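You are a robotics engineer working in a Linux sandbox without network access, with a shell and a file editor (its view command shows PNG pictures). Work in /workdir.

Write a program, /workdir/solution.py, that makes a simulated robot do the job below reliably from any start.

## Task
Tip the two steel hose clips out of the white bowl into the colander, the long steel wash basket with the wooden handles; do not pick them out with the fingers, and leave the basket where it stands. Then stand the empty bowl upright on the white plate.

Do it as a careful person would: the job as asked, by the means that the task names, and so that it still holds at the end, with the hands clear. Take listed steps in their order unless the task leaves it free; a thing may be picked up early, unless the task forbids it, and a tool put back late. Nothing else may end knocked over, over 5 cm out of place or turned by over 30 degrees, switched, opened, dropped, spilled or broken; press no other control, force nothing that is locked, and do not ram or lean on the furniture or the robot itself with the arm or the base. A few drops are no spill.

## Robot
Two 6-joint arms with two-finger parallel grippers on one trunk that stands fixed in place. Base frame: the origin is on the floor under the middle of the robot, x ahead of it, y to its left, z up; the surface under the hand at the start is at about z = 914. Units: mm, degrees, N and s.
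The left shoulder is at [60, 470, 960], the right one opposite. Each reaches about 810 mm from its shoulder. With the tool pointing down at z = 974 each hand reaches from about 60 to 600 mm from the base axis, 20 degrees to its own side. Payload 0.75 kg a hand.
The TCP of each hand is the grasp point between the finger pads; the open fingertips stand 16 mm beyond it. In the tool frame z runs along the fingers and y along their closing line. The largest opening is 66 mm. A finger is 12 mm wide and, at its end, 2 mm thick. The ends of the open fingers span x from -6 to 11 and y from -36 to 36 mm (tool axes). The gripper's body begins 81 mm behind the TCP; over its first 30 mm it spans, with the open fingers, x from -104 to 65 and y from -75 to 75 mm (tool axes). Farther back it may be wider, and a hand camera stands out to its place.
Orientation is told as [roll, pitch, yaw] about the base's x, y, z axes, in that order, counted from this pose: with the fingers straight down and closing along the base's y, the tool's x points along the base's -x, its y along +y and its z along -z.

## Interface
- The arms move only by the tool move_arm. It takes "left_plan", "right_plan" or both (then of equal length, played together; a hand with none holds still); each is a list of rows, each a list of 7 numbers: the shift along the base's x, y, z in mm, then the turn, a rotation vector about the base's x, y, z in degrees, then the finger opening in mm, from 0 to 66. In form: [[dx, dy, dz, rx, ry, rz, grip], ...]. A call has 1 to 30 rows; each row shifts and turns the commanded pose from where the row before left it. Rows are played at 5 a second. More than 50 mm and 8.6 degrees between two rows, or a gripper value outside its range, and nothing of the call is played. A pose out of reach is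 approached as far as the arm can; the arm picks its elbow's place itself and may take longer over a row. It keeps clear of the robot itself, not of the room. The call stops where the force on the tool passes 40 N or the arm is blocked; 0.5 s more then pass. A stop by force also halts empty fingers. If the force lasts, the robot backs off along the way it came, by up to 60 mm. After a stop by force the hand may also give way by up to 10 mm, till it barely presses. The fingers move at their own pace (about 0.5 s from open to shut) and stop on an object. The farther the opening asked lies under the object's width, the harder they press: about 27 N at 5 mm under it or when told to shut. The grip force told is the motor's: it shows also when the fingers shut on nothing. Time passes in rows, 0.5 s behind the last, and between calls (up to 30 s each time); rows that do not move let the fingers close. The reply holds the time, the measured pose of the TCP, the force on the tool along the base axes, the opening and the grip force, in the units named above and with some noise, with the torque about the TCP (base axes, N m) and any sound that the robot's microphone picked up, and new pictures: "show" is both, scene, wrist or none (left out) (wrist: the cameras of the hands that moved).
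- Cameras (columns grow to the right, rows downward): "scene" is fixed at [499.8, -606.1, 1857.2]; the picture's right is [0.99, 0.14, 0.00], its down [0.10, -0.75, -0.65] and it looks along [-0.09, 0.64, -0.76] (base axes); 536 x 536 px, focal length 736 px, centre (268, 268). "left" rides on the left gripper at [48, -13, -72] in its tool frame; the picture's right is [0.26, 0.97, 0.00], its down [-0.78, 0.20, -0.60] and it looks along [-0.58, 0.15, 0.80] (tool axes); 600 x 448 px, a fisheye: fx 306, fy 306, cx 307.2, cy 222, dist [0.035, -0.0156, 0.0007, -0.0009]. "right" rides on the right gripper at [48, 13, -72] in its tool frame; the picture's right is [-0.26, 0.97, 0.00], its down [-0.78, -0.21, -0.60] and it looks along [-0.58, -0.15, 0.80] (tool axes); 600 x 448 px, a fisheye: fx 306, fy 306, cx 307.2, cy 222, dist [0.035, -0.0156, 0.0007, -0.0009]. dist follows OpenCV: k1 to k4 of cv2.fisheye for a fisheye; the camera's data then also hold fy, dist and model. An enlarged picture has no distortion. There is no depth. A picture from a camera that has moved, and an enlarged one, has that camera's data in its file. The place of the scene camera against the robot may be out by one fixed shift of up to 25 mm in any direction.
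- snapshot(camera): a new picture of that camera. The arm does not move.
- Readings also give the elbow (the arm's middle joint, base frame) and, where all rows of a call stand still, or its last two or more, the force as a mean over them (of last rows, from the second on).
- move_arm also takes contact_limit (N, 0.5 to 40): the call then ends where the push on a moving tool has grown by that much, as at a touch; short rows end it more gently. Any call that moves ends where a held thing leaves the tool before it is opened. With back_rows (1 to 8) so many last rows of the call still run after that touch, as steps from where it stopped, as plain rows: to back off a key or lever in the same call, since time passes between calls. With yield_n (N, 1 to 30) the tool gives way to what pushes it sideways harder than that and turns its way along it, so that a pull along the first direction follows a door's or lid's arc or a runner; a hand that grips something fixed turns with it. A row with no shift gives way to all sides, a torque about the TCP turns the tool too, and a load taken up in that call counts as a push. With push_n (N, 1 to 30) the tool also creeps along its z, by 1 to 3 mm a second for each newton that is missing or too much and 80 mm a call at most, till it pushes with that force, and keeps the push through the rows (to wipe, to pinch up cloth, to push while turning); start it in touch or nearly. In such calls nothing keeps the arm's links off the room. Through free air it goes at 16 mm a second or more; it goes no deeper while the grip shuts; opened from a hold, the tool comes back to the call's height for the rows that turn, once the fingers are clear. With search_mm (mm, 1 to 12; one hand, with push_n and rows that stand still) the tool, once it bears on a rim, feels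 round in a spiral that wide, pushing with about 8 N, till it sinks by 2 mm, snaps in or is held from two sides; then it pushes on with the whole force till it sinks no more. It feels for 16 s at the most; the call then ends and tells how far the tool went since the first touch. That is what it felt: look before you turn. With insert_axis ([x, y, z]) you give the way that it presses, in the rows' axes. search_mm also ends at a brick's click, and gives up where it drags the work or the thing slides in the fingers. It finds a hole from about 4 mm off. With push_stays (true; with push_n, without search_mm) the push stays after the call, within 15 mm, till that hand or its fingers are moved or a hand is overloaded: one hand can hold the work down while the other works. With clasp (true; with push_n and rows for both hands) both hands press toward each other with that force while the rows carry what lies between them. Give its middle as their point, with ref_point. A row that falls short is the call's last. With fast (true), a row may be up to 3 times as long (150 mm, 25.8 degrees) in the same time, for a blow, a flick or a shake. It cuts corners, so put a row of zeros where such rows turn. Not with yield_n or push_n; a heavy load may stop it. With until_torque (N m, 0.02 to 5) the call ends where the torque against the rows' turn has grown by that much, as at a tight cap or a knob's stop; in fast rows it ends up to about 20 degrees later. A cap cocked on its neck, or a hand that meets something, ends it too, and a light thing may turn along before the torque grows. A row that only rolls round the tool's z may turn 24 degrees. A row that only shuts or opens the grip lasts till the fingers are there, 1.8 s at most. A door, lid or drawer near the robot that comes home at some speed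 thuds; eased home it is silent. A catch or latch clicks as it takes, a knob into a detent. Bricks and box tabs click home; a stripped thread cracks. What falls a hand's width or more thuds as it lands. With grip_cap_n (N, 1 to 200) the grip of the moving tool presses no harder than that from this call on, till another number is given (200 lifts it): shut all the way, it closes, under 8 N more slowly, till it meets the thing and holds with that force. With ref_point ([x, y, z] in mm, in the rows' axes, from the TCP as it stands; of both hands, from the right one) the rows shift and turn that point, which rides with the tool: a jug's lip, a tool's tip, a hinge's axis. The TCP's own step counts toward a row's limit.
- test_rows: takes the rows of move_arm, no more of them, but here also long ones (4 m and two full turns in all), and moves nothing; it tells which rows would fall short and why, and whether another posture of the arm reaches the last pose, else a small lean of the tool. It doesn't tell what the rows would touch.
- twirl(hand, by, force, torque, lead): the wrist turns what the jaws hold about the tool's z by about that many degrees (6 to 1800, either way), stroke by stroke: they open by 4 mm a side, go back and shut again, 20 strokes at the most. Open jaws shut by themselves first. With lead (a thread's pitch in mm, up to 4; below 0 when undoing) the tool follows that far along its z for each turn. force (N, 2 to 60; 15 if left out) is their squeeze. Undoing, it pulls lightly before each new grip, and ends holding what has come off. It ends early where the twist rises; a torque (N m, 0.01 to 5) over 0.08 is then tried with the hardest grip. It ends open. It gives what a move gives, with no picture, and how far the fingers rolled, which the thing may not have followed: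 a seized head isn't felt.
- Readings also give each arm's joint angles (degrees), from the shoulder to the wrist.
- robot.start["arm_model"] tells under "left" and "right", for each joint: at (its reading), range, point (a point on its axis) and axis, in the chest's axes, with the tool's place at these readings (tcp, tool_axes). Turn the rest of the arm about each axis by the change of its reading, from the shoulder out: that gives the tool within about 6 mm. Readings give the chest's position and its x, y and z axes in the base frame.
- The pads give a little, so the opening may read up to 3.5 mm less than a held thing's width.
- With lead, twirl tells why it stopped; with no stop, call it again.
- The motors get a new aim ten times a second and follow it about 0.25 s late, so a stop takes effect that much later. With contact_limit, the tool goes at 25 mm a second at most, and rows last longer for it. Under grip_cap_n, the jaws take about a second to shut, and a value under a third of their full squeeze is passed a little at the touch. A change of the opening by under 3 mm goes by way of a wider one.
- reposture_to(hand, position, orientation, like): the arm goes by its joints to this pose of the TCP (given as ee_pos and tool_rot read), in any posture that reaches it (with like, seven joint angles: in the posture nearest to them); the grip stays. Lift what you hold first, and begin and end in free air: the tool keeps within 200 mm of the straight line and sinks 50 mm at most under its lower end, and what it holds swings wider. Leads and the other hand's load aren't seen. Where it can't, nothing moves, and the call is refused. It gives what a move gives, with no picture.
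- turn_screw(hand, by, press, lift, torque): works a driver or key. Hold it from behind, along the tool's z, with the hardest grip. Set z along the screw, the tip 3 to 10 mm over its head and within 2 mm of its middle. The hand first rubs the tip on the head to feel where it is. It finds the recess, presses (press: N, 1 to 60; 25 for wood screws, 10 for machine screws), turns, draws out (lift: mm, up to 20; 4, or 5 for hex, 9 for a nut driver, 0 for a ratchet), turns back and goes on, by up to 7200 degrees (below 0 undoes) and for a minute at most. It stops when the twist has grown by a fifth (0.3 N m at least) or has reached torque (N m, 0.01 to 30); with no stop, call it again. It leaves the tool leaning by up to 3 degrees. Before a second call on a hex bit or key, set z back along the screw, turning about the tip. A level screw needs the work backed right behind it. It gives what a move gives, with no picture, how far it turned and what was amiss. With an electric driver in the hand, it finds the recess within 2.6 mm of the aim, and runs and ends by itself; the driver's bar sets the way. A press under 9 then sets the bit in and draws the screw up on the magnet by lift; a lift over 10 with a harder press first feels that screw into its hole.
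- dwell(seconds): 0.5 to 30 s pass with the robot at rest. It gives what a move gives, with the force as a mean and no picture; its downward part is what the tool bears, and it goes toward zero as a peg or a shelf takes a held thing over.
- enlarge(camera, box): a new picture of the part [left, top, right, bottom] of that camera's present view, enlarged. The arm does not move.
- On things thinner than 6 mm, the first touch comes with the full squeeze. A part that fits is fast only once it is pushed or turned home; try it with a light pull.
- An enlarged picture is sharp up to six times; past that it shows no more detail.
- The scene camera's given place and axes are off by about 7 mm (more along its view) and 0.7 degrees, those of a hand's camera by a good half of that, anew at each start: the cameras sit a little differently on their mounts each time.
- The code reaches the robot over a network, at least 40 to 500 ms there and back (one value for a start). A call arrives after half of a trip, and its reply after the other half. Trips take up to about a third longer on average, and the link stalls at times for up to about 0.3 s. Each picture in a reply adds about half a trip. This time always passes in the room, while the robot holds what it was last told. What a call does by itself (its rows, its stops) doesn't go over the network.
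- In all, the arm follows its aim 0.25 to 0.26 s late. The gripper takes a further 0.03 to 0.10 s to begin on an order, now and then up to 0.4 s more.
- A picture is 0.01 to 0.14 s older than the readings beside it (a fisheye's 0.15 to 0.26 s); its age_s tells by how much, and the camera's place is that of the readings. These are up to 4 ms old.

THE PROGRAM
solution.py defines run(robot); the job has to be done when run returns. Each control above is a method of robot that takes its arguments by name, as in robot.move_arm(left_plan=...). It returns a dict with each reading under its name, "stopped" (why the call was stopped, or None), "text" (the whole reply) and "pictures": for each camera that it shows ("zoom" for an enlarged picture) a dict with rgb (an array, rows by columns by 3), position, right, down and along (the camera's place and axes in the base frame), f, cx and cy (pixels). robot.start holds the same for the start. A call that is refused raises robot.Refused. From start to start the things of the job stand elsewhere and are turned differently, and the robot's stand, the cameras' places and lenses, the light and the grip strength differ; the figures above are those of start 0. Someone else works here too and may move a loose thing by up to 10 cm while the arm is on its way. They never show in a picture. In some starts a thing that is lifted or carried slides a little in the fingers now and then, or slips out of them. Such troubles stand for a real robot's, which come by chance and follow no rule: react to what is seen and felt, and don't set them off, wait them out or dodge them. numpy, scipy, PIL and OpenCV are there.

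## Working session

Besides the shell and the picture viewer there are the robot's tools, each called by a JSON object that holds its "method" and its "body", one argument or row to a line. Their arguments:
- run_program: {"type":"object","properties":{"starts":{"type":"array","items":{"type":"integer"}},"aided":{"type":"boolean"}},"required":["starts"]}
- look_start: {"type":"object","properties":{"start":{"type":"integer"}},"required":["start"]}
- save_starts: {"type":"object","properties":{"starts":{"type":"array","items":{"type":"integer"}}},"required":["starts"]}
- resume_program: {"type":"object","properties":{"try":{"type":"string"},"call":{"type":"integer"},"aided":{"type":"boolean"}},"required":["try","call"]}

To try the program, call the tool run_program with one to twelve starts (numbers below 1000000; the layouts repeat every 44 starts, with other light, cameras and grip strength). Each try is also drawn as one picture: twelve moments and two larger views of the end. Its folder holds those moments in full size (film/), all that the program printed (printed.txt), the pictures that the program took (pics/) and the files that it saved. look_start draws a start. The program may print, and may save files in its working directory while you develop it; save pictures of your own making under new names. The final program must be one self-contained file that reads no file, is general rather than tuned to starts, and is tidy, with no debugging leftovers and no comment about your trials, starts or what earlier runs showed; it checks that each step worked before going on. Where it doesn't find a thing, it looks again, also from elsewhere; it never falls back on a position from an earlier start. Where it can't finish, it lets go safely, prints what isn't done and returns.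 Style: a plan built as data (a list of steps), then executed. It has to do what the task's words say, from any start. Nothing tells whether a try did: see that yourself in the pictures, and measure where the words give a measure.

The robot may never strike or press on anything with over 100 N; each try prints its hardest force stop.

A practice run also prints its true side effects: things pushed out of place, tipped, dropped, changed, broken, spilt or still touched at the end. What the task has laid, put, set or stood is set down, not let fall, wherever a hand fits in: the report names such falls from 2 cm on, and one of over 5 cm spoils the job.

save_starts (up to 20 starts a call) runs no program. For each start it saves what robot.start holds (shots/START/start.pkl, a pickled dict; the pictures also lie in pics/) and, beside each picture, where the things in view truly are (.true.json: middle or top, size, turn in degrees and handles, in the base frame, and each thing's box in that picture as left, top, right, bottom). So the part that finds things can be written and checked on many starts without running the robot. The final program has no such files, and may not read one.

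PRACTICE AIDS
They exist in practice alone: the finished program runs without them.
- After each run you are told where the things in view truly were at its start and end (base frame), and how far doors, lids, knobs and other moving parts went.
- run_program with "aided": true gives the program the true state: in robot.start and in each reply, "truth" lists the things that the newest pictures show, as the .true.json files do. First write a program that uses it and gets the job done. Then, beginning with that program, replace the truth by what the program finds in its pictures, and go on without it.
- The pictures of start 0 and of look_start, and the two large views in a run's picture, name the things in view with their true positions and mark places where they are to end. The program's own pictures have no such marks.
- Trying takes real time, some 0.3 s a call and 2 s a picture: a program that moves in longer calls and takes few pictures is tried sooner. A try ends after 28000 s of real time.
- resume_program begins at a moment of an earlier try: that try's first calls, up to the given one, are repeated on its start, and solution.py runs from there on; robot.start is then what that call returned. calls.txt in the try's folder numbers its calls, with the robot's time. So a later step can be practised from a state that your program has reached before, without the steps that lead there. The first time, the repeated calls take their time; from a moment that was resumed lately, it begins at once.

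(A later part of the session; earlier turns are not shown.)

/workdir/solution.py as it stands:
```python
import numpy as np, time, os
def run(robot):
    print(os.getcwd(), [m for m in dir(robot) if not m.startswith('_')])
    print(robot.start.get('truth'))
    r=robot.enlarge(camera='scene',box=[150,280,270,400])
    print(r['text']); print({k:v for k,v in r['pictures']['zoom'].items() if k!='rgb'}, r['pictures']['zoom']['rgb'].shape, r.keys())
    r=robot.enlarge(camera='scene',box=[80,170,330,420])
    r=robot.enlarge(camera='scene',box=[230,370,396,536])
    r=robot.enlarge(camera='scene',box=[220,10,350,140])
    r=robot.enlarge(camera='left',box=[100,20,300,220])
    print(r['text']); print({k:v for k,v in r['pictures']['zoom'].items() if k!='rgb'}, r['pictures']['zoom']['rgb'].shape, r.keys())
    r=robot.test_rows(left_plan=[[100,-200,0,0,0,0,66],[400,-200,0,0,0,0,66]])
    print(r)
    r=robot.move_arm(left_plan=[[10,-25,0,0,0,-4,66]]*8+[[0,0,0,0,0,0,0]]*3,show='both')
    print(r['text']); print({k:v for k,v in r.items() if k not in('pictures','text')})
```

{"method": "run_program", "body": {
  "starts": [2],
  "aided": true
}}

```text
start 2: the program ran to its end; ended at 5 s after 7 calls; force stops 0; side effects: none; picture: runs/002_start2/film.png
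truly, at the start (base frame, mm): cereal bowl middle [520.0, 100.0, 948.0], turned -90.0 degrees; colander middle [520.0, -80.0, 963.0], turned 0.0 degrees; hose clip middle [518.0, 87.0, 930.0], turned -89.0 degrees; hose clip middle [522.0, 113.0, 930.0], turned -89.0 degrees; plate top [383.0, 347.0, 920.0], turned -4.0 degrees; side plate middle [383.0, 347.0, 924.0], turned -4.0 degrees; wood screw middle [645.0, -550.0, 968.0], slid to 0.0 (shut 0.0, open 24.0); sponge middle [635.0, 410.0, 930.0]; timber cleat middle [645.0, -550.0, 933.0], turned -90.0 degrees
truly, at the end (base frame, mm): cereal bowl middle [520.0, 100.0, 948.0], turned -90.0 degrees; colander middle [520.0, -80.0, 963.0], turned 0.0 degrees; hose clip middle [518.0, 87.0, 930.0], turned -89.0 degrees; hose clip middle [522.0, 113.0, 930.0], turned -89.0 degrees; plate top [383.0, 347.0, 920.0], turned -4.0 degrees; side plate middle [383.0, 347.0, 924.0], turned -4.0 degrees; sponge middle [635.0, 410.0, 930.0]; wood screw middle [645.0, -550.0, 968.0], slid to 0.0 (shut 0.0, open 24.0); timber cleat middle [645.0, -550.0, 933.0], turned -90.0 degrees; cloth drawer middle [512.0, 254.0, 759.0], slid to 0.0 (shut 0.0, open 380.0)
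truly, parts that move: wood screw slides from 0 (shut) to 24 (open) mm: 0 at the start, 0 to 0 on the way, 0 at the end; cloth drawer slides from 0 (shut) to 380 (open) mm: 0 at the start, 0 to 0 on the way, 0 at the end
9]
left joints allow a turn about the tool's z of: [170.0, -170.0]
chest position: [0.0, 0.1, 959.9]
chest axes: [[1.0, 0.0, 0.0], [0.0, 1.0, 0.0], [0.0, 0.0, 1.0]]
{'stopped': None, 'clock': 4.6, 'left_ee_pos': [378.8, 271.1, 1158.1], 'left_tool_rot': [0.0, 0.4, -31.8], 'left_ft_force': [-14.4, 9.6, -15.2], 'left_mean force': [-14.93, 10.2, -15.11], 'left_ft_torque': [-0.26, -0.26, -0.04], 'left_opening': 0.0, 'left_finger_force': 23.3, 'left_joint angles': [32.0, 7.3, 0.0, 61.6, 0.0, 111.5, 0.1], 'left_elbow': [143.0, 418.0, 1249.9], 'right_ee_pos': [300.6, -470.2, 1158.4], 'right_tool_rot': [-0.1, 0.3, -0.2], 'right_ft_force': [-1.5, -0.4, -1.6], 'right_mean force': [-0.55, -0.6, -1.41], 'right_ft_torque': [0.08, -0.19, 0.03], 'right_opening': 65.9, 'right_finger_force': 0.0, 'right_joint angles': [0.0, -19.2, 0.0, 90.7, -0.1, 108.9, 0.2], 'right_elbow': [16.9, -469.8, 1262.9], "left joints allow a turn about the tool's z of": [170.0, -170.0], 'chest position': [0.0, 0.1, 959.9], 'chest axes': [[1.0, 0.0, 0.0], [0.0, 1.0, 0.0], [0.0, 0.0, 1.0]], 'truth': [{'name': 'cereal bowl', 'centre': [520.0, 100.0, 948.0], 'size': [150.0, 148.0, 68.0], 'yaw': -90.0, 'tilt': 0, 'foot_top_z': [914.0, 982.0]}, {'name': 'colander', 'centre': [520.0, -80.0, 963.0], 'size': [438.0, 179.0, 99.0], 'yaw': 0.0, 'tilt': 0, 'foot_top_z': [914.0, 1013.0]}, {'name': 'hose clip', 'centre': [518.0, 87.0, 930.0], 'size': [42.0, 49.0, 12.0], 'yaw': -89.0, 'tilt': 4, 'foot_top_z': [922.0, 938.0]}, {'name': 'hose clip', 'centre': [522.0, 113.0, 930.0], 'size': [42.0, 49.0, 12.0], 'yaw':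 -89.0, 'tilt': 5, 'foot_top_z': [922.0, 938.0]}, {'name': 'plate', 'top': [383.0, 347.0, 920.0], 'size': [117.0, 117.0], 'yaw': -4.0}, {'name': 'side plate', 'centre': [383.0, 347.0, 924.0], 'size': [200.0, 197.0, 20.0], 'yaw': -4.0, 'tilt': 0, 'foot_top_z': [914.0, 934.0]}, {'name': 'sponge', 'centre': [635.0, 410.0, 930.0], 'corners': [[674.0, 372.0, 917.0], [655.0, 460.0, 917.0], [596.0, 448.0, 917.0], [615.0, 360.0, 943.0]], 'top_z': 946.0}, {'name': 'wood screw', 'centre': [645.0, -550.0, 968.0], 'moves': 'slides', 'axis': [0.0, 0.0, -1.0], 'now': 0.0, 'shut_open': [0.0, 24.0]}, {'name': 'timber cleat', 'centre': [645.0, -550.0, 933.0], 'size': [240.0, 88.0, 38.0], 'yaw': -90.0, 'tilt': 0, 'foot_top_z': [914.0, 952.0]}, {'name': 'cloth drawer', 'centre': [512.0, 254.0, 759.0], 'handles': [[279.0, 254.0, 780.0]], 'moves': 'slides', 'axis': [-1.0, 0.0, 0.0], 'now': 0.0, 'shut_open': [0.0, 380.0]}]}
```

```bash
cd /workdir; ls -R runs/002_start2; cut -c1-900 runs/002_start2/printed.txt | head -40; cat runs/002_start2/calls.txt | cut -c1-300
cat > mont.py <<'E'
import sys
from PIL import Image
def mont(files,out,cols=3,scale=1.0):
    ims=[Image.open(f).convert('RGB') if isinstance(f,str) else Image.fromarray(f) for f in files]
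    ims=[i.resize((int(i.width*scale),int(i.height*scale)),Image.LANCZOS) for i in ims]
    w=max(i.width for i in ims);h=max(i.height for i in ims)
    W=Image.new('RGB',(w*min(cols,len(ims)),h*((len(ims)+cols-1)//cols)))
    for k,i in enumerate(ims): W.paste(i,(w*(k%cols),h*(k//cols)))
    W.save(out)
if __name__=='__main__':
    mont(sys.argv[4:],sys.argv[1],int(sys.argv[2]),float(sys.argv[3]))
E
python3 mont.py pics/m.png 3 0.9 $(ls runs/002_start2/pics/*.png | grep -v 000_)
```

```text
runs/002_start2:
calls.txt
film
film.png
pics
printed.txt
solution.py

runs/002_start2/film:
00_0s.png
01_0s.png
02_0s.png
03_5s.png
04_5s.png
05_5s.png
06_5s.png
07_5s.png
08_5s.png
09_5s.png
10_5s.png
11_5s.png

runs/002_start2/pics:
000_left.json
000_left.png
000_right.json
000_right.png
000_scene.json
000_scene.png
001_zoom.json
001_zoom.png
002_zoom.json
002_zoom.png
003_zoom.json
003_zoom.png
004_zoom.json
004_zoom.png
005_zoom.json
005_zoom.png
007_left.json
007_left.png
007_scene.json
007_scene.png
/workdir/runs/002_start2 ['Refused', 'start']
[{'name': 'cereal bowl', 'centre': [520.0, 100.0, 948.0], 'size': [150.0, 148.0, 68.0], 'yaw': -90.0, 'tilt': 0, 'foot_top_z': [914.0, 982.0]}, {'name': 'colander', 'centre': [520.0, -80.0, 963.0], 'size': [438.0, 179.0, 99.0], 'yaw': 0.0, 'tilt': 0, 'foot_top_z': [914.0, 1013.0]}, {'name': 'hose clip', 'centre': [518.0, 87.0, 930.0], 'size': [42.0, 49.0, 12.0], 'yaw': -89.0, 'tilt': 4, 'foot_top_z': [922.0, 938.0]}, {'name': 'hose clip', 'centre': [522.0, 113.0, 930.0], 'size': [42.0, 49.0, 12.0], 'yaw': -89.0, 'tilt': 5, 'foot_top_z': [922.0, 938.0]}, {'name': 'plate', 'top': [383.0, 347.0, 920.0], 'size': [117.0, 117.0], 'yaw': -4.0}, {'name': 'side plate', 'centre': [383.0, 347.0, 924.0], 'size': [200.0, 197.0, 20.0], 'yaw': -4.0,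 'tilt': 0, 'foot_top_z': [914.0, 934.0]}, {'name': 'wood screw', 'centre': [645.0, -550.0, 968.0], 'moves': 'slides', 'axis': [0.0, 0.0, -1.0], 'now': 0.0,
4.47 times; it has an f, cx and cy of its own
{'position': array([ 530.3,  792.2, 1605.3]), 'right': array([-0.9887,  0.1496,  0.    ]), 'down': array([ 0.0875,  0.5785, -0.811 ]), 'along': array([-0.1213, -0.8019, -0.5851]), 'f': 2311.7, 'cx': 527.1, 'cy': -53.6, 'age_s': 0.049} (536, 536, 3) dict_keys(['stopped', 'text', '4.47 times; it has an f, cx and cy of its own', 'truth', 'pictures'])
2.10 times; it has an f, cx and cy of its own
{'position': array([ 251.8,  456.8, 1231.6]), 'right': array([-0.256 ,  0.9667, -0.0011]), 'down': array([0.7802, 0.2073, 0.5903]), 'along': array([ 0.5708,  0.1503, -0.8072]), 'f': 642.9, 'cx': 615.1, 'cy': 601.8, 'age_s': 0.199} (600, 600, 3) dict_keys(['stopped', 'text', '2.10 times; it has an f, cx and cy of its own', 'truth', 'pictures'])
{'stopped': None, 'text': 'left hand would fall short: row 2 (row 2: joint 5 at its end (1 is at the shoulder); short by 386.0 mm and 0.0 degrees; no clear posture reaches the last pose from here)', 'left hand would fall short': 'row 2 (row 2: joint 5 at its end (1 is at the shoulder); short by 386.0 mm and 0.0 degrees; no clear posture reaches the last pose from here)', 'truth': [{'name': 'cereal bowl', 'centre': [520.0, 100.0, 948.0], 'size': [150.0, 148.0, 68.0], 'yaw': -90.0, 'tilt': 0, 'foot_top_z': [914.0, 982.0]}, {'name': 'colander', 'centre': [520.0, -80.0, 963.0], 'size': [438.0, 179.0, 99.0], 'yaw': 0.0, 'tilt': 0, 'foot_top_z': [914.0, 1013.0]}, {'name': 'hose clip', 'centre': [518.0, 87.0, 930.0], 'size': [42.0, 49.0, 12.0], 'yaw': -89.0, 'tilt': 4, 'foot_top_z': [922.0, 938.0]}, {'name': 'hose clip', 'centre': [522.0, 113.0, 930.0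], 'size': [42.0, 49.0, 12.0], 'yaw': -89.0,
clock: 4.6
left_ee_pos: [378.8, 271.1, 1158.1]
left_tool_rot: [0.0, 0.4, -31.8]
left_ft_force: [-14.4, 9.6, -15.2]
left_mean force: [-14.93, 10.2, -15.11]
left_ft_torque: [-0.26, -0.26, -0.04]
left_opening: 0.0
left_finger_force: 23.3
left_joint angles: [32.0, 7.3, 0.0, 61.6, 0.0, 111.5, 0.1]
left_elbow: [143.0, 418.0, 1249.9]
right_ee_pos: [300.6, -470.2, 1158.4]
right_tool_rot: [-0.1, 0.3, -0.2]
right_ft_force: [-1.5, -0.4, -1.6]
right_mean force: [-0.55, -0.6, -1.41]
right_ft_torque: [0.08, -0.19, 0.03]
right_opening: 65.9
right_finger_force: 0.0
right_joint angles: [0.0, -19.2, 0.0, 90.7, -0.1, 108.9, 0.2]
right_elbow: [16.9, -469.8, 1262.9]
left joints allow a turn about the tool's z of: [170.0, -170.0]
chest position: [0.0, 0.1, 959.9]
chest axes: [[1.0, 0.0, 0.0], [0.0, 1.0, 0.0], [0.0, 0.0, 1.0]]
{'stopped': None, 'clock': 4.6, 'left_ee_pos': [378.8, 271.1, 1158.1], 'left_tool_rot': [0.0, 0.4, -31.8], 'left_ft_force': [-14.4, 9.6, -15.2], 'left_mean force': [-14.93, 10.2, -15.11], 'left_ft_torque': [-0.26, -0.26, -0.04], 'left_opening': 0.0, 'left_finger_force': 23.3, 'left_joint angles': [32.0, 7.3, 0.0, 61.6, 0.0, 111.5, 0.1], 'left_elbow': [143.0, 418.0, 1249.9], 'right_ee_pos': [300.6, -470.2, 1158.4], 'right_tool_rot': [-0.1, 0.3, -0.2], 'right_ft_force': [-1.5, -0.4, -1.6], 'right_mean force': [-0.55, -0.6, -1.41], 'right_ft_torque': [0.08, -0.19, 0.03], 'right_opening': 65.9, 'right_finger_force': 0.0, 'right_joint angles': [0.0, -19.2, 0.0, 90.7, -0.1, 108.9, 0.2], 'right_elbow': [16.9, -469.8, 1262.9], "left joints allow a turn about the tool's z of": [170.0, -170.0], 'chest position': [0.0, 0.1, 959.9], 'chest axes': [[1.0, 0.0, 0.0], [0.0, 1.0, 0.0], [0.0, 0.0, 1.0]], 
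1 0.1 s enlarge
2 0.4 s enlarge
3 0.6 s enlarge
4 0.8 s enlarge
5 1.1 s enlarge
6 1.3 s test_rows
7 4.6 s move_arm
```

View /workdir/pics/m.png

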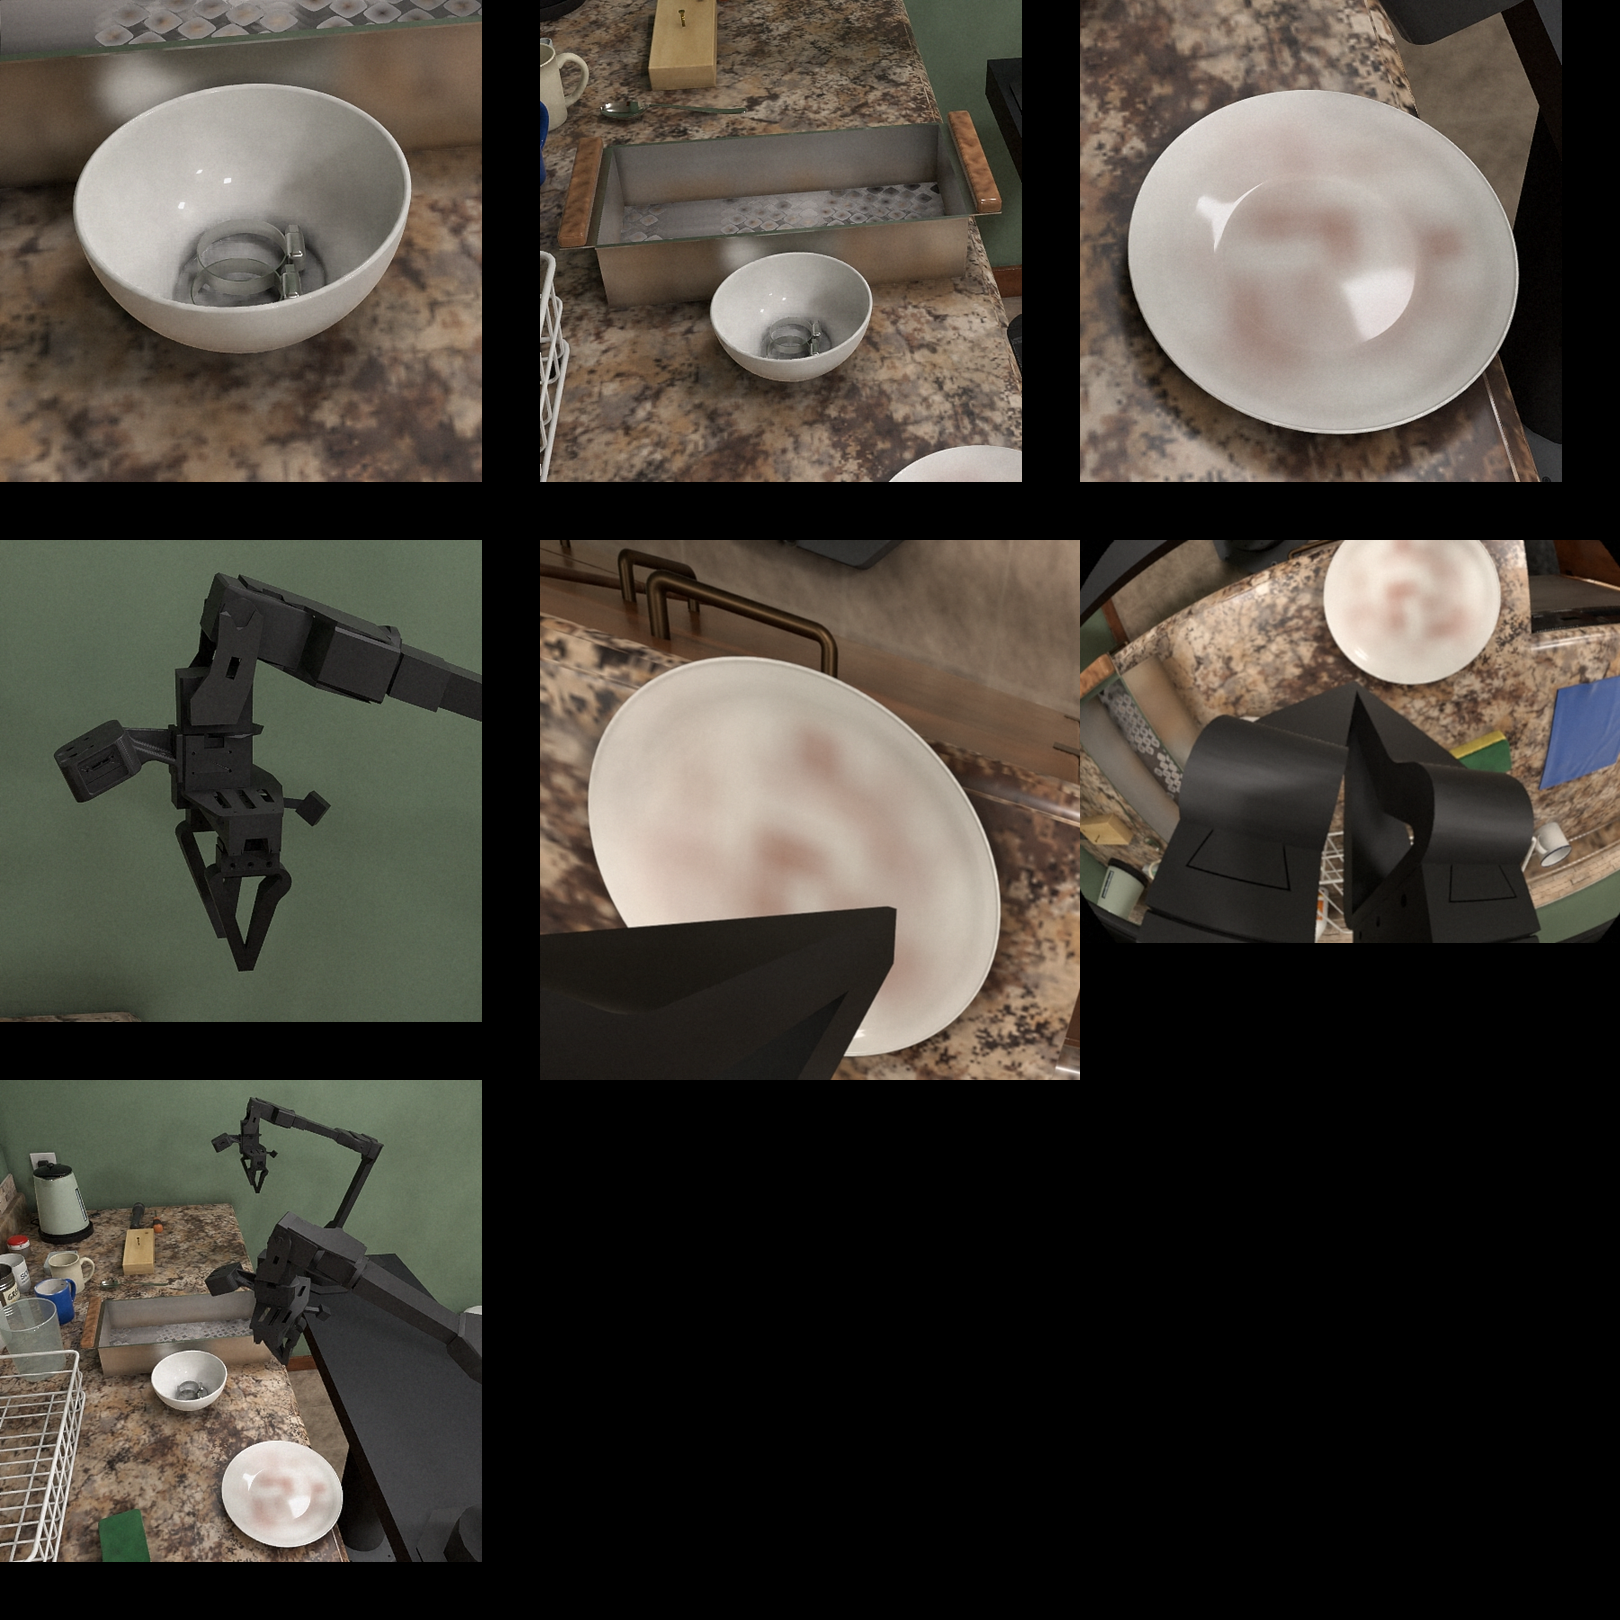

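```bash
mkdir -p /workdir/dev; cd /workdir; cat > dev/common.py <<'E'
import json,pickle,os
import numpy as np, cv2
from PIL import Image
def load_start(s):
    d=pickle.load(open(f'/workdir/shots/{s}/start.pkl','rb'))
    T={}
    for c in ('scene','left','right'):
        for t in json.load(open(f'/workdir/shots/{s}/pics/000_{c}.true.json'))['things']:
            T[t['name']]=t
    return d,T
def load_pic(path):
    p=json.load(open(path[:-4]+'.json'))
    p={k:(np.array(v) if isinstance(v,list) else v) for k,v in p.items()}
    p['rgb']=np.array(Image.open(path).convert('RGB'))
    return p
def project(p,P):
    d=(np.asarray(P,float)-p['position'])@np.array([p['right'],p['down'],p['along']]).T
    if 'dist' in p:
        r=np.hypot(d[...,0],d[...,1]);t=np.arctan2(r,d[...,2]);k=p['dist']
        s=t*(1+k[0]*t**2+k[1]*t**4+k[2]*t**6+k[3]*t**8)/np.maximum(r,1e-9)
    else: s=1/d[...,2]
    return np.stack([p['cx']+p['f']*s*d[...,0]-.5,p['cy']+p['f']*s*d[...,1]-.5],-1)
def topview(p,z,x0,x1,y0,y1,st):
    X,Y=np.meshgrid(np.arange(x0,x1,st),np.arange(y0,y1,st))
    uv=project(p,np.stack([X,Y,np.full(X.shape,z)],-1)).astype(np.float32)
    return cv2.remap(p['rgb'],uv[...,0],uv[...,1],cv2.INTER_LINEAR)
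E
cat > dev/t1.py <<'E'
from common import *
import sys; sys.path.insert(0,'/workdir')
from mont import mont
ims=[]
for s in range(20):
    d,T=load_start(s);p=d['pictures']['scene']
    c=T['colander'];a=np.radians(c['yaw']);u=np.array([np.cos(a),np.sin(a),0]);u*=np.sign(u[0]);v=np.array([-u[1],u[0],0])
    X,Y=np.meshgrid(np.arange(-260,260,1.),np.arange(140,-140,-1.))
    P=np.array([*c['centre'][:2],1003])+X[...,None]*u+Y[...,None]*v
    uv=project(p,P).astype(np.float32)
    im=cv2.remap(p['rgb'],uv[...,0],uv[...,1],cv2.INTER_CUBIC)
    cv2.rectangle(im,(260-219,140-89),(260+219,140+89),(0,255,0),1)
    cv2.putText(im,str(s),(5,20),0,0.7,(255,255,0),2)
    ims.append(im)
mont(ims,'/workdir/pics/m.png',4,0.9)
E
cd dev; python3 t1.py
```

```text
(no output)
```

View /workdir/pics/m.png

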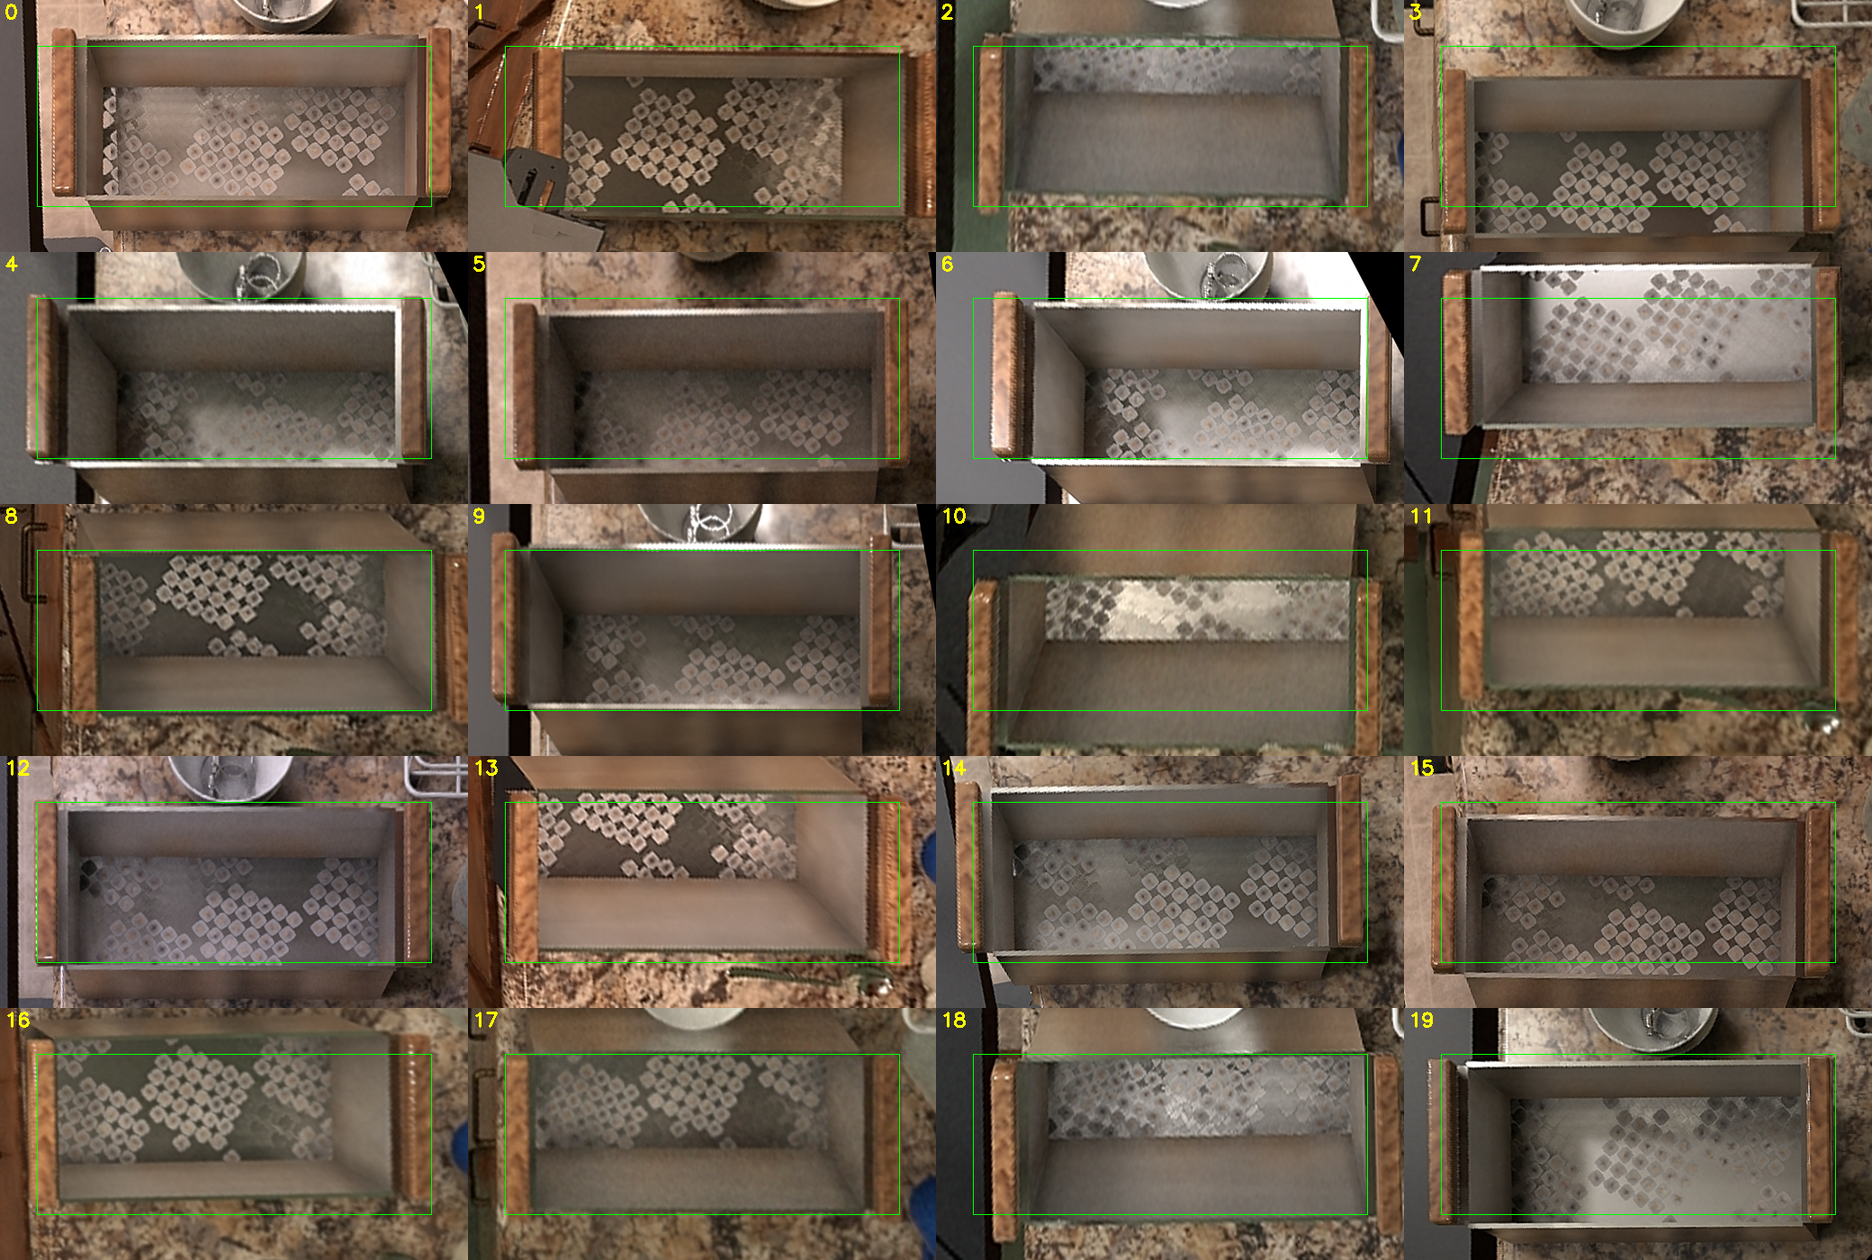

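```bash
cd /workdir/dev; cat > kin.py <<'E'
import numpy as np
from scipy.spatial.transform import Rotation
UP=np.array([0,0,1.])
DOWN=np.diag([-1.,1,-1])
def rot(axis,deg): return Rotation.from_rotvec(np.asarray(axis,float)*np.radians(deg)).as_matrix()
def tool_axes(rpy): return Rotation.from_euler('xyz',rpy,degrees=True).as_matrix()@DOWN
SH={'left':np.array([60,470,960.]),'right':np.array([60,-470,960.])}
L1,L2,L3=305.8,300.,199.7
def ik(hand,p,R):
    """returns wrist dist, azimuth, j2, j4, roll, bend, spin"""
    z=R[...,:,2]
    w=p-L3*z-SH[hand]
    az=np.arctan2(w[...,1],w[...,0]); r=np.hypot(w[...,0],w[...,1]); d=np.linalg.norm(w,axis=-1)
    line=np.arctan2(r,w[...,2])
    a1=line-np.arccos(np.clip((L1**2+d**2-L2**2)/(2*L1*d),-1,1))
    a2=line+np.arccos(np.clip((L2**2+d**2-L1**2)/(2*L2*d),-1,1))
    f=np.stack([np.sin(a2)*np.cos(az),np.sin(a2)*np.sin(az),np.cos(a2)],-1)
    l=np.stack([-np.sin(az),np.cos(az),0*az],-1)
    n=np.cross(f,l)
    dot=lambda a,b:(a*b).sum(-1)
    bend=np.arccos(np.clip(dot(z,f),-1,1))
    roll=np.arctan2(dot(z,l),-dot(z,n))
    h=np.cross(f,z)
    spin=np.arctan2(dot(h,R[...,:,0]),dot(h,R[...,:,1]))
    return np.stack([d,*[np.degrees(x) for x in(az,a1-np.radians(11.2),a2-a1+np.radians(11.2),roll,bend,spin)]],-1)
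def grip(side,lean,alpha=22,depth=16):
    """tool pose in the bowl frame (origin rim centre, grip at +x)"""
    a=np.radians(alpha)
    wall=np.array([-np.sin(a),0,-np.cos(a)]); inward=np.array([-np.cos(a),0,np.sin(a)])
    y=side*inward
    R=np.stack([np.cross(y,wall),y,wall],1)@rot([0,1,0],-lean)
    return np.array([74,0,0.])+wall*depth,R
def ok(q):
    return (q[...,0]<592)&(q[...,2]<64)&(q[...,3]<160)&(abs(q[...,4])<160)&(q[...,5]<118)&(q[...,5]>15)&(abs(q[...,6])<160)
if __name__=='__main__':
    print(ik('left',np.array([378.8,271.1,1158.1]),tool_axes([0,.4,-31.8])))
    from common import *
    for s in range(20):
        d,T=load_start(s)
        b=np.array([*T['cereal bowl']['centre'][:2],982.]);pl=np.array([*T['side plate']['centre'][:2],988.]);c=T['colander']
        a=np.radians(c['yaw']);u=np.array([np.cos(a),np.sin(a),0]);u*=np.sign(u[0]);cc=np.array([*c['centre'][:2],1015.])
        out=f'{s:2d}'
        for hand in SH:
          for side in (1,-1):
            out+=f' | {hand[0]}{side:+d}'
            for lean in (0,20,40):
                gp,gR=grip(side,lean)
                H=Rotation.from_euler('z',np.arange(0,360,10),degrees=True).as_matrix()
                st=lambda c:(ok(ik(hand,c+H@gp,H@gR))&ok(ik(hand,c+UP*60+H@gp,H@gR))).sum()
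                n=np.zeros(36,bool)
                for t in (-90,0):
                    good=np.ones(36,bool)
                    for tilt in range(0,121,15):
                        B=H@rot([0,1,0],-tilt)
                        lip=cc+u*t+UP*max(0,75*(1-tilt/70))
                        good&=ok(ik(hand,lip+B@(gp+[75,0,0]),B@gR))
                    n|=good
                out+=f' {st(b):2d},{n.sum():2d},{st(pl):2d};'
        print(out)
E
python3 kin.py
```

```text
[ 5.48165387e+02 -3.19595353e+01  7.33573247e+00  6.15930702e+01
 -1.19681241e-03  1.11471196e+02 -1.59969436e-01]
 0 | l+1 12, 0,27; 13, 0,22; 14, 0,21; | l-1 11, 0,27; 12, 0,22; 14, 0,21; | r+1  0, 0, 0;  0, 2, 0;  1, 6, 0; | r-1  0, 0, 0;  0, 2, 0;  1, 6, 0;
 1 | l+1  0, 0,14;  0, 0,16;  2, 0,18; | l-1  0, 0,14;  0, 0,17;  2, 0,18; | r+1  0, 0, 0;  0, 3, 0;  2, 7, 0; | r-1  0, 0, 0;  0, 3, 0;  2, 7, 0;
 2 | l+1 12, 0,32; 13, 0,25; 14, 0,20; | l-1 11, 0,31; 12, 0,25; 14, 0,21; | r+1  0, 0, 0;  0, 1, 0;  1, 4, 0; | r-1  0, 0, 0;  0, 1, 0;  1, 5, 0;
 3 | l+1 14, 0,32; 16, 0,25; 17, 0,21; | l-1 14, 0,31; 16, 0,25; 18, 0,21; | r+1  0, 0, 0;  0, 2, 0;  0, 6, 0; | r-1  0, 0, 0;  0, 2, 0;  0, 6, 0;
 4 | l+1 14, 0,31; 16, 0,25; 17, 2,21; | l-1 14, 0,31; 16, 0,25; 18, 2,21; | r+1  0, 0, 0;  0, 1, 0;  0, 5, 0; | r-1  0, 0, 0;  0, 1, 0;  0, 4, 0;
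 5 | l+1 14, 0,31; 16, 0,23; 17, 0,20; | l-1 13, 0,32; 16, 0,23; 17, 0,21; | r+1  0, 0, 0;  0, 0, 0;  0, 4, 0; | r-1  0, 0, 0;  0, 0, 0;  0, 3, 0;
 6 | l+1 13, 0,31; 16, 0,28; 16, 0,21; | l-1 12, 0,31; 15, 0,28; 16, 0,21; | r+1  0, 0, 0;  0, 2, 0;  5, 6, 0; | r-1  0, 0, 0;  0, 2, 0;  6, 6, 0;
 7 | l+1 14, 0,32; 16, 0,26; 17, 0,21; | l-1 14, 0,32; 16, 0,26; 18, 0,21; | r+1  0, 0, 0;  0, 3, 0;  0, 7, 0; | r-1  0, 0, 0;  0, 4, 0;  0, 8, 0;
 8 | l+1 15, 0,31; 17, 0,30; 19, 2,22; | l-1 15, 0,32; 17, 0,30; 20, 1,21; | r+1  0, 0, 0;  0, 3, 0;  0, 6, 0; | r-1  0, 0, 0;  0, 3, 0;  0, 6, 0;
 9 | l+1 14, 0,32; 16, 0,30; 17, 2,21; | l-1 14, 0,32; 16, 0,30; 18, 2,21; | r+1  0, 0, 0;  0, 1, 0;  0, 5, 0; | r-1  0, 0, 0;  0, 1, 0;  0, 4, 0;
10 | l+1 15, 0,32; 17, 0,30; 19, 1,22; | l-1 15, 0,31; 17, 0,30; 20, 1,22; | r+1  0, 0, 0;  0, 4, 0;  0, 8, 0; | r-1  0, 0, 0;  0, 4, 0;  0, 8, 0;
11 | l+1  6, 0,23;  7, 0,20;  9, 0,21; | l-1  6, 0,23;  7, 0,20;  9, 0,21; | r+1  6, 1, 0;  7, 6, 0;  9, 8, 0; | r-1  6, 1, 0;  7, 6, 0;  9, 8, 0;
12 | l+1 13, 0,32; 16, 0,24; 16, 0,21; | l-1 12, 0,31; 15, 0,25; 16, 0,21; | r+1  0, 0, 0;  0, 2, 0;  5, 6, 0; | r-1  0, 0, 0;  0, 2, 0;  6, 6, 0;
13 | l+1 14, 0,32; 16, 0,25; 17, 0,21; | l-1 14, 0,31; 16, 0,25; 18, 1,21; | r+1  0, 0, 0;  0, 4, 0;  0, 8, 0; | r-1  0, 0, 0;  0, 4, 0;  0, 8, 0;
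14 | l+1 13, 0,29; 16, 0,22; 16, 0,21; | l-1 12, 0,29; 15, 0,22; 16, 0,21; | r+1  0, 0, 0;  0, 6, 0;  5, 8, 0; | r-1  0, 0, 0;  0, 4, 0;  6, 9, 0;
15 | l+1 12, 0,25; 15, 0,21; 15, 0,21; | l-1 12, 0,24; 15, 0,21; 15, 0,20; | r+1  0, 0, 0;  0, 3, 0;  0, 6, 0; | r-1  0, 0, 0;  0, 3, 0;  0, 5, 0;
16 | l+1 14, 0,32; 16, 0,26; 17, 0,20; | l-1 14, 0,31; 16, 0,25; 18, 1,21; | r+1  0, 0, 0;  0, 4, 0;  0, 7, 0; | r-1  0, 0, 0;  0, 4, 0;  0, 8, 0;
17 | l+1  6, 0,21;  7, 0,20;  9, 0,20; | l-1  6, 0,21;  7, 0,20;  9, 0,20; | r+1  6, 0, 0;  7, 4, 0;  9, 8, 0; | r-1  6, 0, 0;  7, 3, 0;  9, 7, 0;
18 | l+1 13, 0,27; 16, 0,22; 16, 0,21; | l-1 12, 0,27; 15, 0,22; 16, 0,21; | r+1  0, 0, 0;  0, 2, 0;  5, 6, 0; | r-1  0, 0, 0;  0, 2, 0;  6, 6, 0;
19 | l+1 14, 0,32; 16, 0,30; 17, 2,21; | l-1 14, 0,31; 16, 0,30; 18, 2,22; | r+1  0, 0, 0;  0, 1, 0;  0, 5, 0; | r-1  0, 0, 0;  0, 1, 0;  0, 5, 0;
```

```bash
cd /workdir/dev; cat > t2.py <<'E'
from kin import *
import itertools
def box(x,y,z): return list(itertools.product(x,y,z))
BODY=np.array(box((-30,30),(-70,70),(-81,-111))+box((65,),(-25,0),(-65,-90))+box((-125,-70),(-25,25),(-100,-160))+box((-35,35),(-35,35),(-220,)),float)
H=Rotation.from_euler('z',np.arange(0,360,10),degrees=True).as_matrix()
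D=np.arange(500,900,10.)
print('rows lean, cols psi (lip azimuth from grip); reach/lipheight above 1013')
for side in (1,-1):
  print('side',side, '   '.join(f'{p:7d}' for p in range(60,301,20)))
  for lean in range(-60,61,15):
    gp,gR=grip(side,lean)
    out=f'{lean:4d} camz {(gR@[48,-13,-72]+gp)[2]:3.0f}'
    for psi in range(60,301,20):
        e=np.array([np.cos(np.radians(psi)),np.sin(np.radians(psi)),0]);ax=np.cross(UP,e)
        good=np.ones((len(D),36),bool);hs=[]
        for tilt in (70,85,100,115):
            T=rot(ax,tilt);B=H@T
            low=((BODY@gR.T+gp-75*e)@T.T)[:,2].min()
            h=max(5,15-low);hs.append(h)
            lip=SH['left']*[1,1,0]+D[:,None,None]*np.array([.5,-.866,0])+UP*(1013+h)
            good&=ok(ik('left',lip+B@(gp-75*e),np.broadcast_to(B@gR,(len(D),36,3,3))))
        r=D[good.any(1)].max() if good.any() else 0
        out+=f'  {r:3.0f}/{max(hs):3.0f} '
    print(out)
E
python3 t2.py
```

```text
rows lean, cols psi (lip azimuth from grip); reach/lipheight above 1013
side 1      60        80       100       120       140       160       180       200       220       240       260       280       300
 -60 camz  52    0/195     0/173   600/153   710/111   760/ 53   760/  5   630/  5   630/  5   550/  5     0/  5   560/  5   640/  5   710/  9 
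 -45 camz  59  500/196   530/172   690/145   740/101   760/ 44   710/  5   610/  5   580/  5   520/  5   520/  5   590/  5   670/  5   730/ 30 
 -30 camz  60  690/188   730/155   750/131   750/ 89   730/ 33   640/  5   590/  5   550/  5   540/  5   580/  5   640/  5   700/ 13   750/ 49 
 -15 camz  56  740/174   750/152   750/123   740/ 79   680/ 24   610/  5   570/  5   570/  5   590/  5   640/  5   690/  5   740/ 33   760/ 87 
   0 camz  47  750/166   750/135   730/102   690/ 58   610/  7   600/  5   580/  5   600/  5   640/  5   700/  7   740/ 45   760/ 82   760/132 
  15 camz  33  750/145   730/107   690/ 71   640/ 28   590/  5   560/  5   590/  5   640/  5   700/  5   740/ 47   770/ 89   770/125   730/166 
  30 camz  16  740/113   700/ 71   640/ 39   570/  5   530/  5   560/  5   620/  5   690/  5   740/ 26   770/ 79   770/124   730/155   680/188 
  45 camz  -4  730/ 81   670/ 39   590/  6   520/  5   520/  5   590/  5   660/  5   730/  5   760/ 44   760/101   710/145   530/172   500/196 
  60 camz -25  710/ 48   640/  5   560/  5     0/  5   550/  5   630/  5   700/  5   760/  5   770/ 53   730/111   600/153     0/173     0/195 
side -1      60        80       100       120       140       160       180       200       220       240       260       280       300
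 -60 camz  62  710/  5   640/  5   560/  5     0/  5   550/  5   630/  5   630/  5   760/  5   760/ 53   710/111   600/153     0/173     0/195 
 -45 camz  69  730/ 23   670/  5   590/  5   520/  5   520/  5   580/  5   610/  5   710/  5   760/ 44   740/101   690/145   530/172   500/196 
 -30 camz  70  750/ 42   700/ 13   640/  5   580/  5   540/  5   550/  5   590/  5   640/  5   730/ 33   750/ 89   750/131   730/155   690/188 
 -15 camz  66  760/ 87   740/ 34   690/  7   640/  5   590/  5   570/  5   570/  5   610/  5   680/ 24   740/ 79   750/123   750/152   740/174 
   0 camz  57  760/132   760/ 82   740/ 45   700/  7   640/  5   600/  5   580/  5   600/  5   610/  7   690/ 58   730/102   750/135   750/166 
  15 camz  43  730/166   770/125   770/ 89   740/ 47   700/  5   640/  5   590/  5   560/  5   590/  5   640/ 28   690/ 71   730/107   750/145 
  30 camz  26  680/188   730/155   770/124   770/ 79   740/ 26   690/  5   620/  5   560/  5   530/  5   570/  5   640/ 39   700/ 71   740/113 
  45 camz   6  500/196   530/172   710/145   760/101   760/ 44   730/  5   660/  5   590/  5   520/  5   520/  5   590/  6   670/ 39   730/ 81 
  60 camz -15    0/195     0/173   600/153   730/111   770/ 53   760/  5   700/  5   630/  5   550/  5     0/  5   560/  5   640/  5   710/ 48 
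```

```bash
cd /workdir; sed -n '1,/^if __name__/p' dev/kin.py | head -n -1 > dev/kin_part.py; cat > dev/exp1.py <<'E'
from scipy.spatial.transform import Slerp
np.set_printoptions(precision=1,suppress=True)
class A:
    def __init__(s,robot,hand): s.robot=robot;s.hand=hand;s.r=robot.start;s.g=66;s.T={t['name']:t for t in s.r['truth']};s.cmd=s.pose()
    def pose(s): return np.array(s.r[s.hand+'_ee_pos']),tool_axes(s.r[s.hand+'_tool_rot'])
    def go(s,poses,g=None,show='none',mm=25,deg=6,tag='',**kw):
        if g is not None: s.g=g
        rows=[];p,R=s.cmd
        for q,Q in poses:
            rv=Rotation.from_matrix(Q@R.T).as_rotvec(degrees=True)
            n=int(max(1,np.ceil(np.linalg.norm(q-p)/mm),np.ceil(np.linalg.norm(rv)/deg)))
            rows+=[[*map(float,(q-p)/n),*map(float,rv/n),s.g]]*n
            p,R=q,Q
        rows+=[[0]*6+[s.g]]*2
        s.cmd=p,R
        while rows:
            s.r=s.robot.move_arm(**{s.hand+'_plan':rows[:30]},show=show if len(rows)<=30 else 'none',**kw);rows=rows[30:]
            if s.r['stopped']: print('STOP',s.r['text'][:400]);s.cmd=s.pose();break
        m,M=s.pose();h=s.hand
        print(tag,s.r['clock'],'pos',m,'err',m-p,Rotation.from_matrix(M@R.T).as_rotvec(degrees=True),'open',s.r[h+'_opening'],s.r[h+'_finger_force'],'F',s.r[h+'_ft_force'],'q',s.r[h+'_joint angles'],[ (k,v) for k,v in s.r.items() if 'sound' in k or 'hear' in k])
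        print('     ',[(t['name'][:6],t['centre'],t.get('tilt'),t.get('yaw')) for t in s.r.get('truth',[]) if t['name'] in('cereal bowl','hose clip')])
def run(robot):
    a=A(robot,'left');T=a.T
    b=np.array([*T['cereal bowl']['centre'][:2],982.]);pl=np.array([*T['side plate']['centre'][:2],988.]);c=T['colander']
    ang=np.radians(c['yaw']);u=np.array([np.cos(ang),np.sin(ang),0]);u*=np.sign(u[0]);cc=np.array([*c['centre'][:2],1030.])
    gp,gR=grip(-1,-42)
    def cost(q): return np.where(ok(q),((q[...,0]-450)/140)**4+(q[...,4]/90)**2+((q[...,5]-65)/50)**2+((q[...,6])/160)**4,1e3)
    hs=np.arange(0,360,5);H=Rotation.from_euler('z',hs,degrees=True).as_matrix()
    best=lambda c:H[np.argmin(cost(ik('left',c+H@gp,H@gR)))]
    B=best(b);P=best(pl)
    at=lambda c,B:(c+B@gp,B@gR)
    print(ik('left',*at(b,B)),ik('left',*at(pl,P)))
    psi=np.radians(205);e=np.array([np.cos(psi),np.sin(psi),0]);ax=np.cross(UP,e)
    lip=cc-70*u
    def pour(Hh,t):
        Bt=Hh@rot(ax,t);return lip+UP*max(0,70*(1-t/70))+Bt@(gp-75*e),Bt@gR
    cs=sum(cost(ik('left',*pour(H,t))) for t in range(0,121,15));Hp=H[np.argmin(cs)]
    for t in range(0,121,15): print(t,ik('left',*pour(Hp,t)))
E
cat dev/kin_part.py dev/exp1.py > /tmp/s.py; cd dev; python3 -c "
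import sys;sys.path.insert(0,'/tmp')
from common import *
import s
d,T=load_start(3);d['truth']=list(T.values())
class R: start=d
s.run(R)
"
```

```text
[448.4 -19.   18.2  95.7 -49.4  72.7 -42. ] [418.2 -41.   11.9 103.9  47.   78.3  96.5]
0 [ 536.2  -71.4   22.    66.7    4.    45.  -154.5]
15 [ 541.2  -66.9   21.6   64.6  -14.6   46.8 -149.5]
30 [ 543.9  -61.7   21.8   63.5  -32.9   49.4 -145.1]
45 [ 544.3  -56.    22.8   63.3  -50.5   53.  -141.5]
60 [ 543.   -50.5   24.8   63.8  -66.8   57.3 -138.9]
75 [ 542.7  -45.6   27.8   64.   -81.3   62.4 -138.7]
90 [ 544.6  -41.5   31.5   63.1  -93.8   67.3 -141.5]
105 [ 544.3  -38.5   35.4   63.3 -105.9   71.4 -144.6]
120 [ 541.6  -36.7   39.5   64.5 -117.6   74.8 -148. ]
```

```bash
cd /workdir; python3 - <<'E'
s=open('dev/exp1.py').read()
s=s.replace("gp,gR=grip(-1,-42)","camup=b[0]>500\n    gp,gR=grip(-1,-35) if camup else grip(1,40)")
s=s.replace("((q[...,6])/160)**4,1e3)","((q[...,6]+120*camup)/60)**2,1e3)")
s+='''
    gpos,gRR=at(b,B)
    back=lambda pose,d,h:(pose[0]-pose[1][:,2]*d+UP*h,pose[1])
    a.go([(a.cmd[0]+[80,-60,0],rot(UP,-80 if camup else 0)@a.cmd[1])]) if 0 else None
    a.go([back(at(b,B),60,110)],show='both',tag='hover')
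    a.go([back(at(b,B),30,45)],show='wrist',tag='near')
    a.go([at(b,B)],g=50,show='both',mm=12,tag='at')
    a.go([],g=0,show='both',tag='shut')
    a.go([back(at(b,B),0,30)],show='both',mm=10,tag='lift')
    a.go([back(at(b,B),0,130)],show='both',tag='lift2')
    a.go([pour(Hp,0)],show='both',tag='over')
    a.go([pour(Hp,t) for t in range(5,61,5)],show='both',tag='60')
    for t0 in (60,75,90,105):
        a.go([pour(Hp,t) for t in range(t0+3,t0+16,3)],show='both',tag=str(t0+15))
        print(a.r['text'][:150])
    a.go([pour(Hp,t) for t in range(115,-1,-5)],show='both',tag='0')
    a.go([back(at(pl,P),0,110)],show='both',tag='overplate')
    a.go([back(at(pl,P),0,30)],show='both',tag='lower')
    for h in range(24,-19,-6):
        a.go([back(at(pl,P),0,h)],show='wrist',tag=f'h{h}')
    a.go([],g=40,show='both',tag='open')
    a.go([back(at(pl,P),30,45),back(at(pl,P),60,110)],show='both',tag='away')
'''
open('dev/exp1.py','w').write(s)
E
cat dev/kin_part.py dev/exp1.py > solution.py; cp solution.py /tmp/s.py;  cd dev; python3 -c "
import sys;sys.path.insert(0,'/tmp')
from common import *
import s
for k in (0,3):
  d,T=load_start(k);d['truth']=list(T.values())
  class R: start=d
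  try: s.run(R)
  except AttributeError as e: print(e)
"
```

```text
[ 447.   -39.8   16.    96.1  -22.2   30.4 -112.3] [332.6   9.1  -6.8 124.6 -42.6  72.8 -31.9]
0 [ 569.   -72.3   29.8   51.3    7.9   59.  -157. ]
15 [ 574.7  -67.7   29.7   48.1   -8.6   61.  -154.9]
30 [ 577.9  -62.2   30.2   46.1  -25.3   63.  -153.2]
45 [ 578.7  -56.3   31.3   45.6  -41.8   65.  -151.7]
60 [ 577.6  -50.6   33.2   46.3  -58.    67.2 -150.3]
75 [ 577.5  -45.4   36.4   46.4  -73.    70.3 -150.2]
90 [ 579.6  -41.2   40.4   45.   -86.5   73.5 -152.6]
105 [ 579.2  -38.1   44.5   45.3  -99.6   75.8 -154.9]
120 [ 576.4  -36.2   48.4   47.1 -112.3   77.9 -156.9]
type object 'R' has no attribute 'move_arm'
[398.8 -50.8   8.7 108.9  36.4  23.8 -16.3] [369.1 -43.9   2.2 116.1  50.1  65.6 -74.3]
0 [554.5 -73.3  26.5  58.7  11.1  51.2  16.3]
15 [555.9 -68.9  25.1  58.1  -6.3  50.3  19.9]
30 [554.1 -63.6  24.   58.9 -24.7  49.9  24.6]
45 [549.8 -57.8  23.6  60.8 -43.9  50.7  30.3]
60 [543.7 -52.1  24.3  63.6 -62.7  53.2  36. ]
75 [538.6 -46.8  26.3  65.7 -79.5  57.8  39.5]
90 [536.6 -42.4  29.1  66.5 -93.6  63.1  39.4]
105 [ 533.   -39.1   32.5   68.  -106.7   68.2   38.3]
120 [ 528.1  -37.1   36.3   69.9 -119.1   73.    36.3]
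type object 'R' has no attribute 'move_arm'
```

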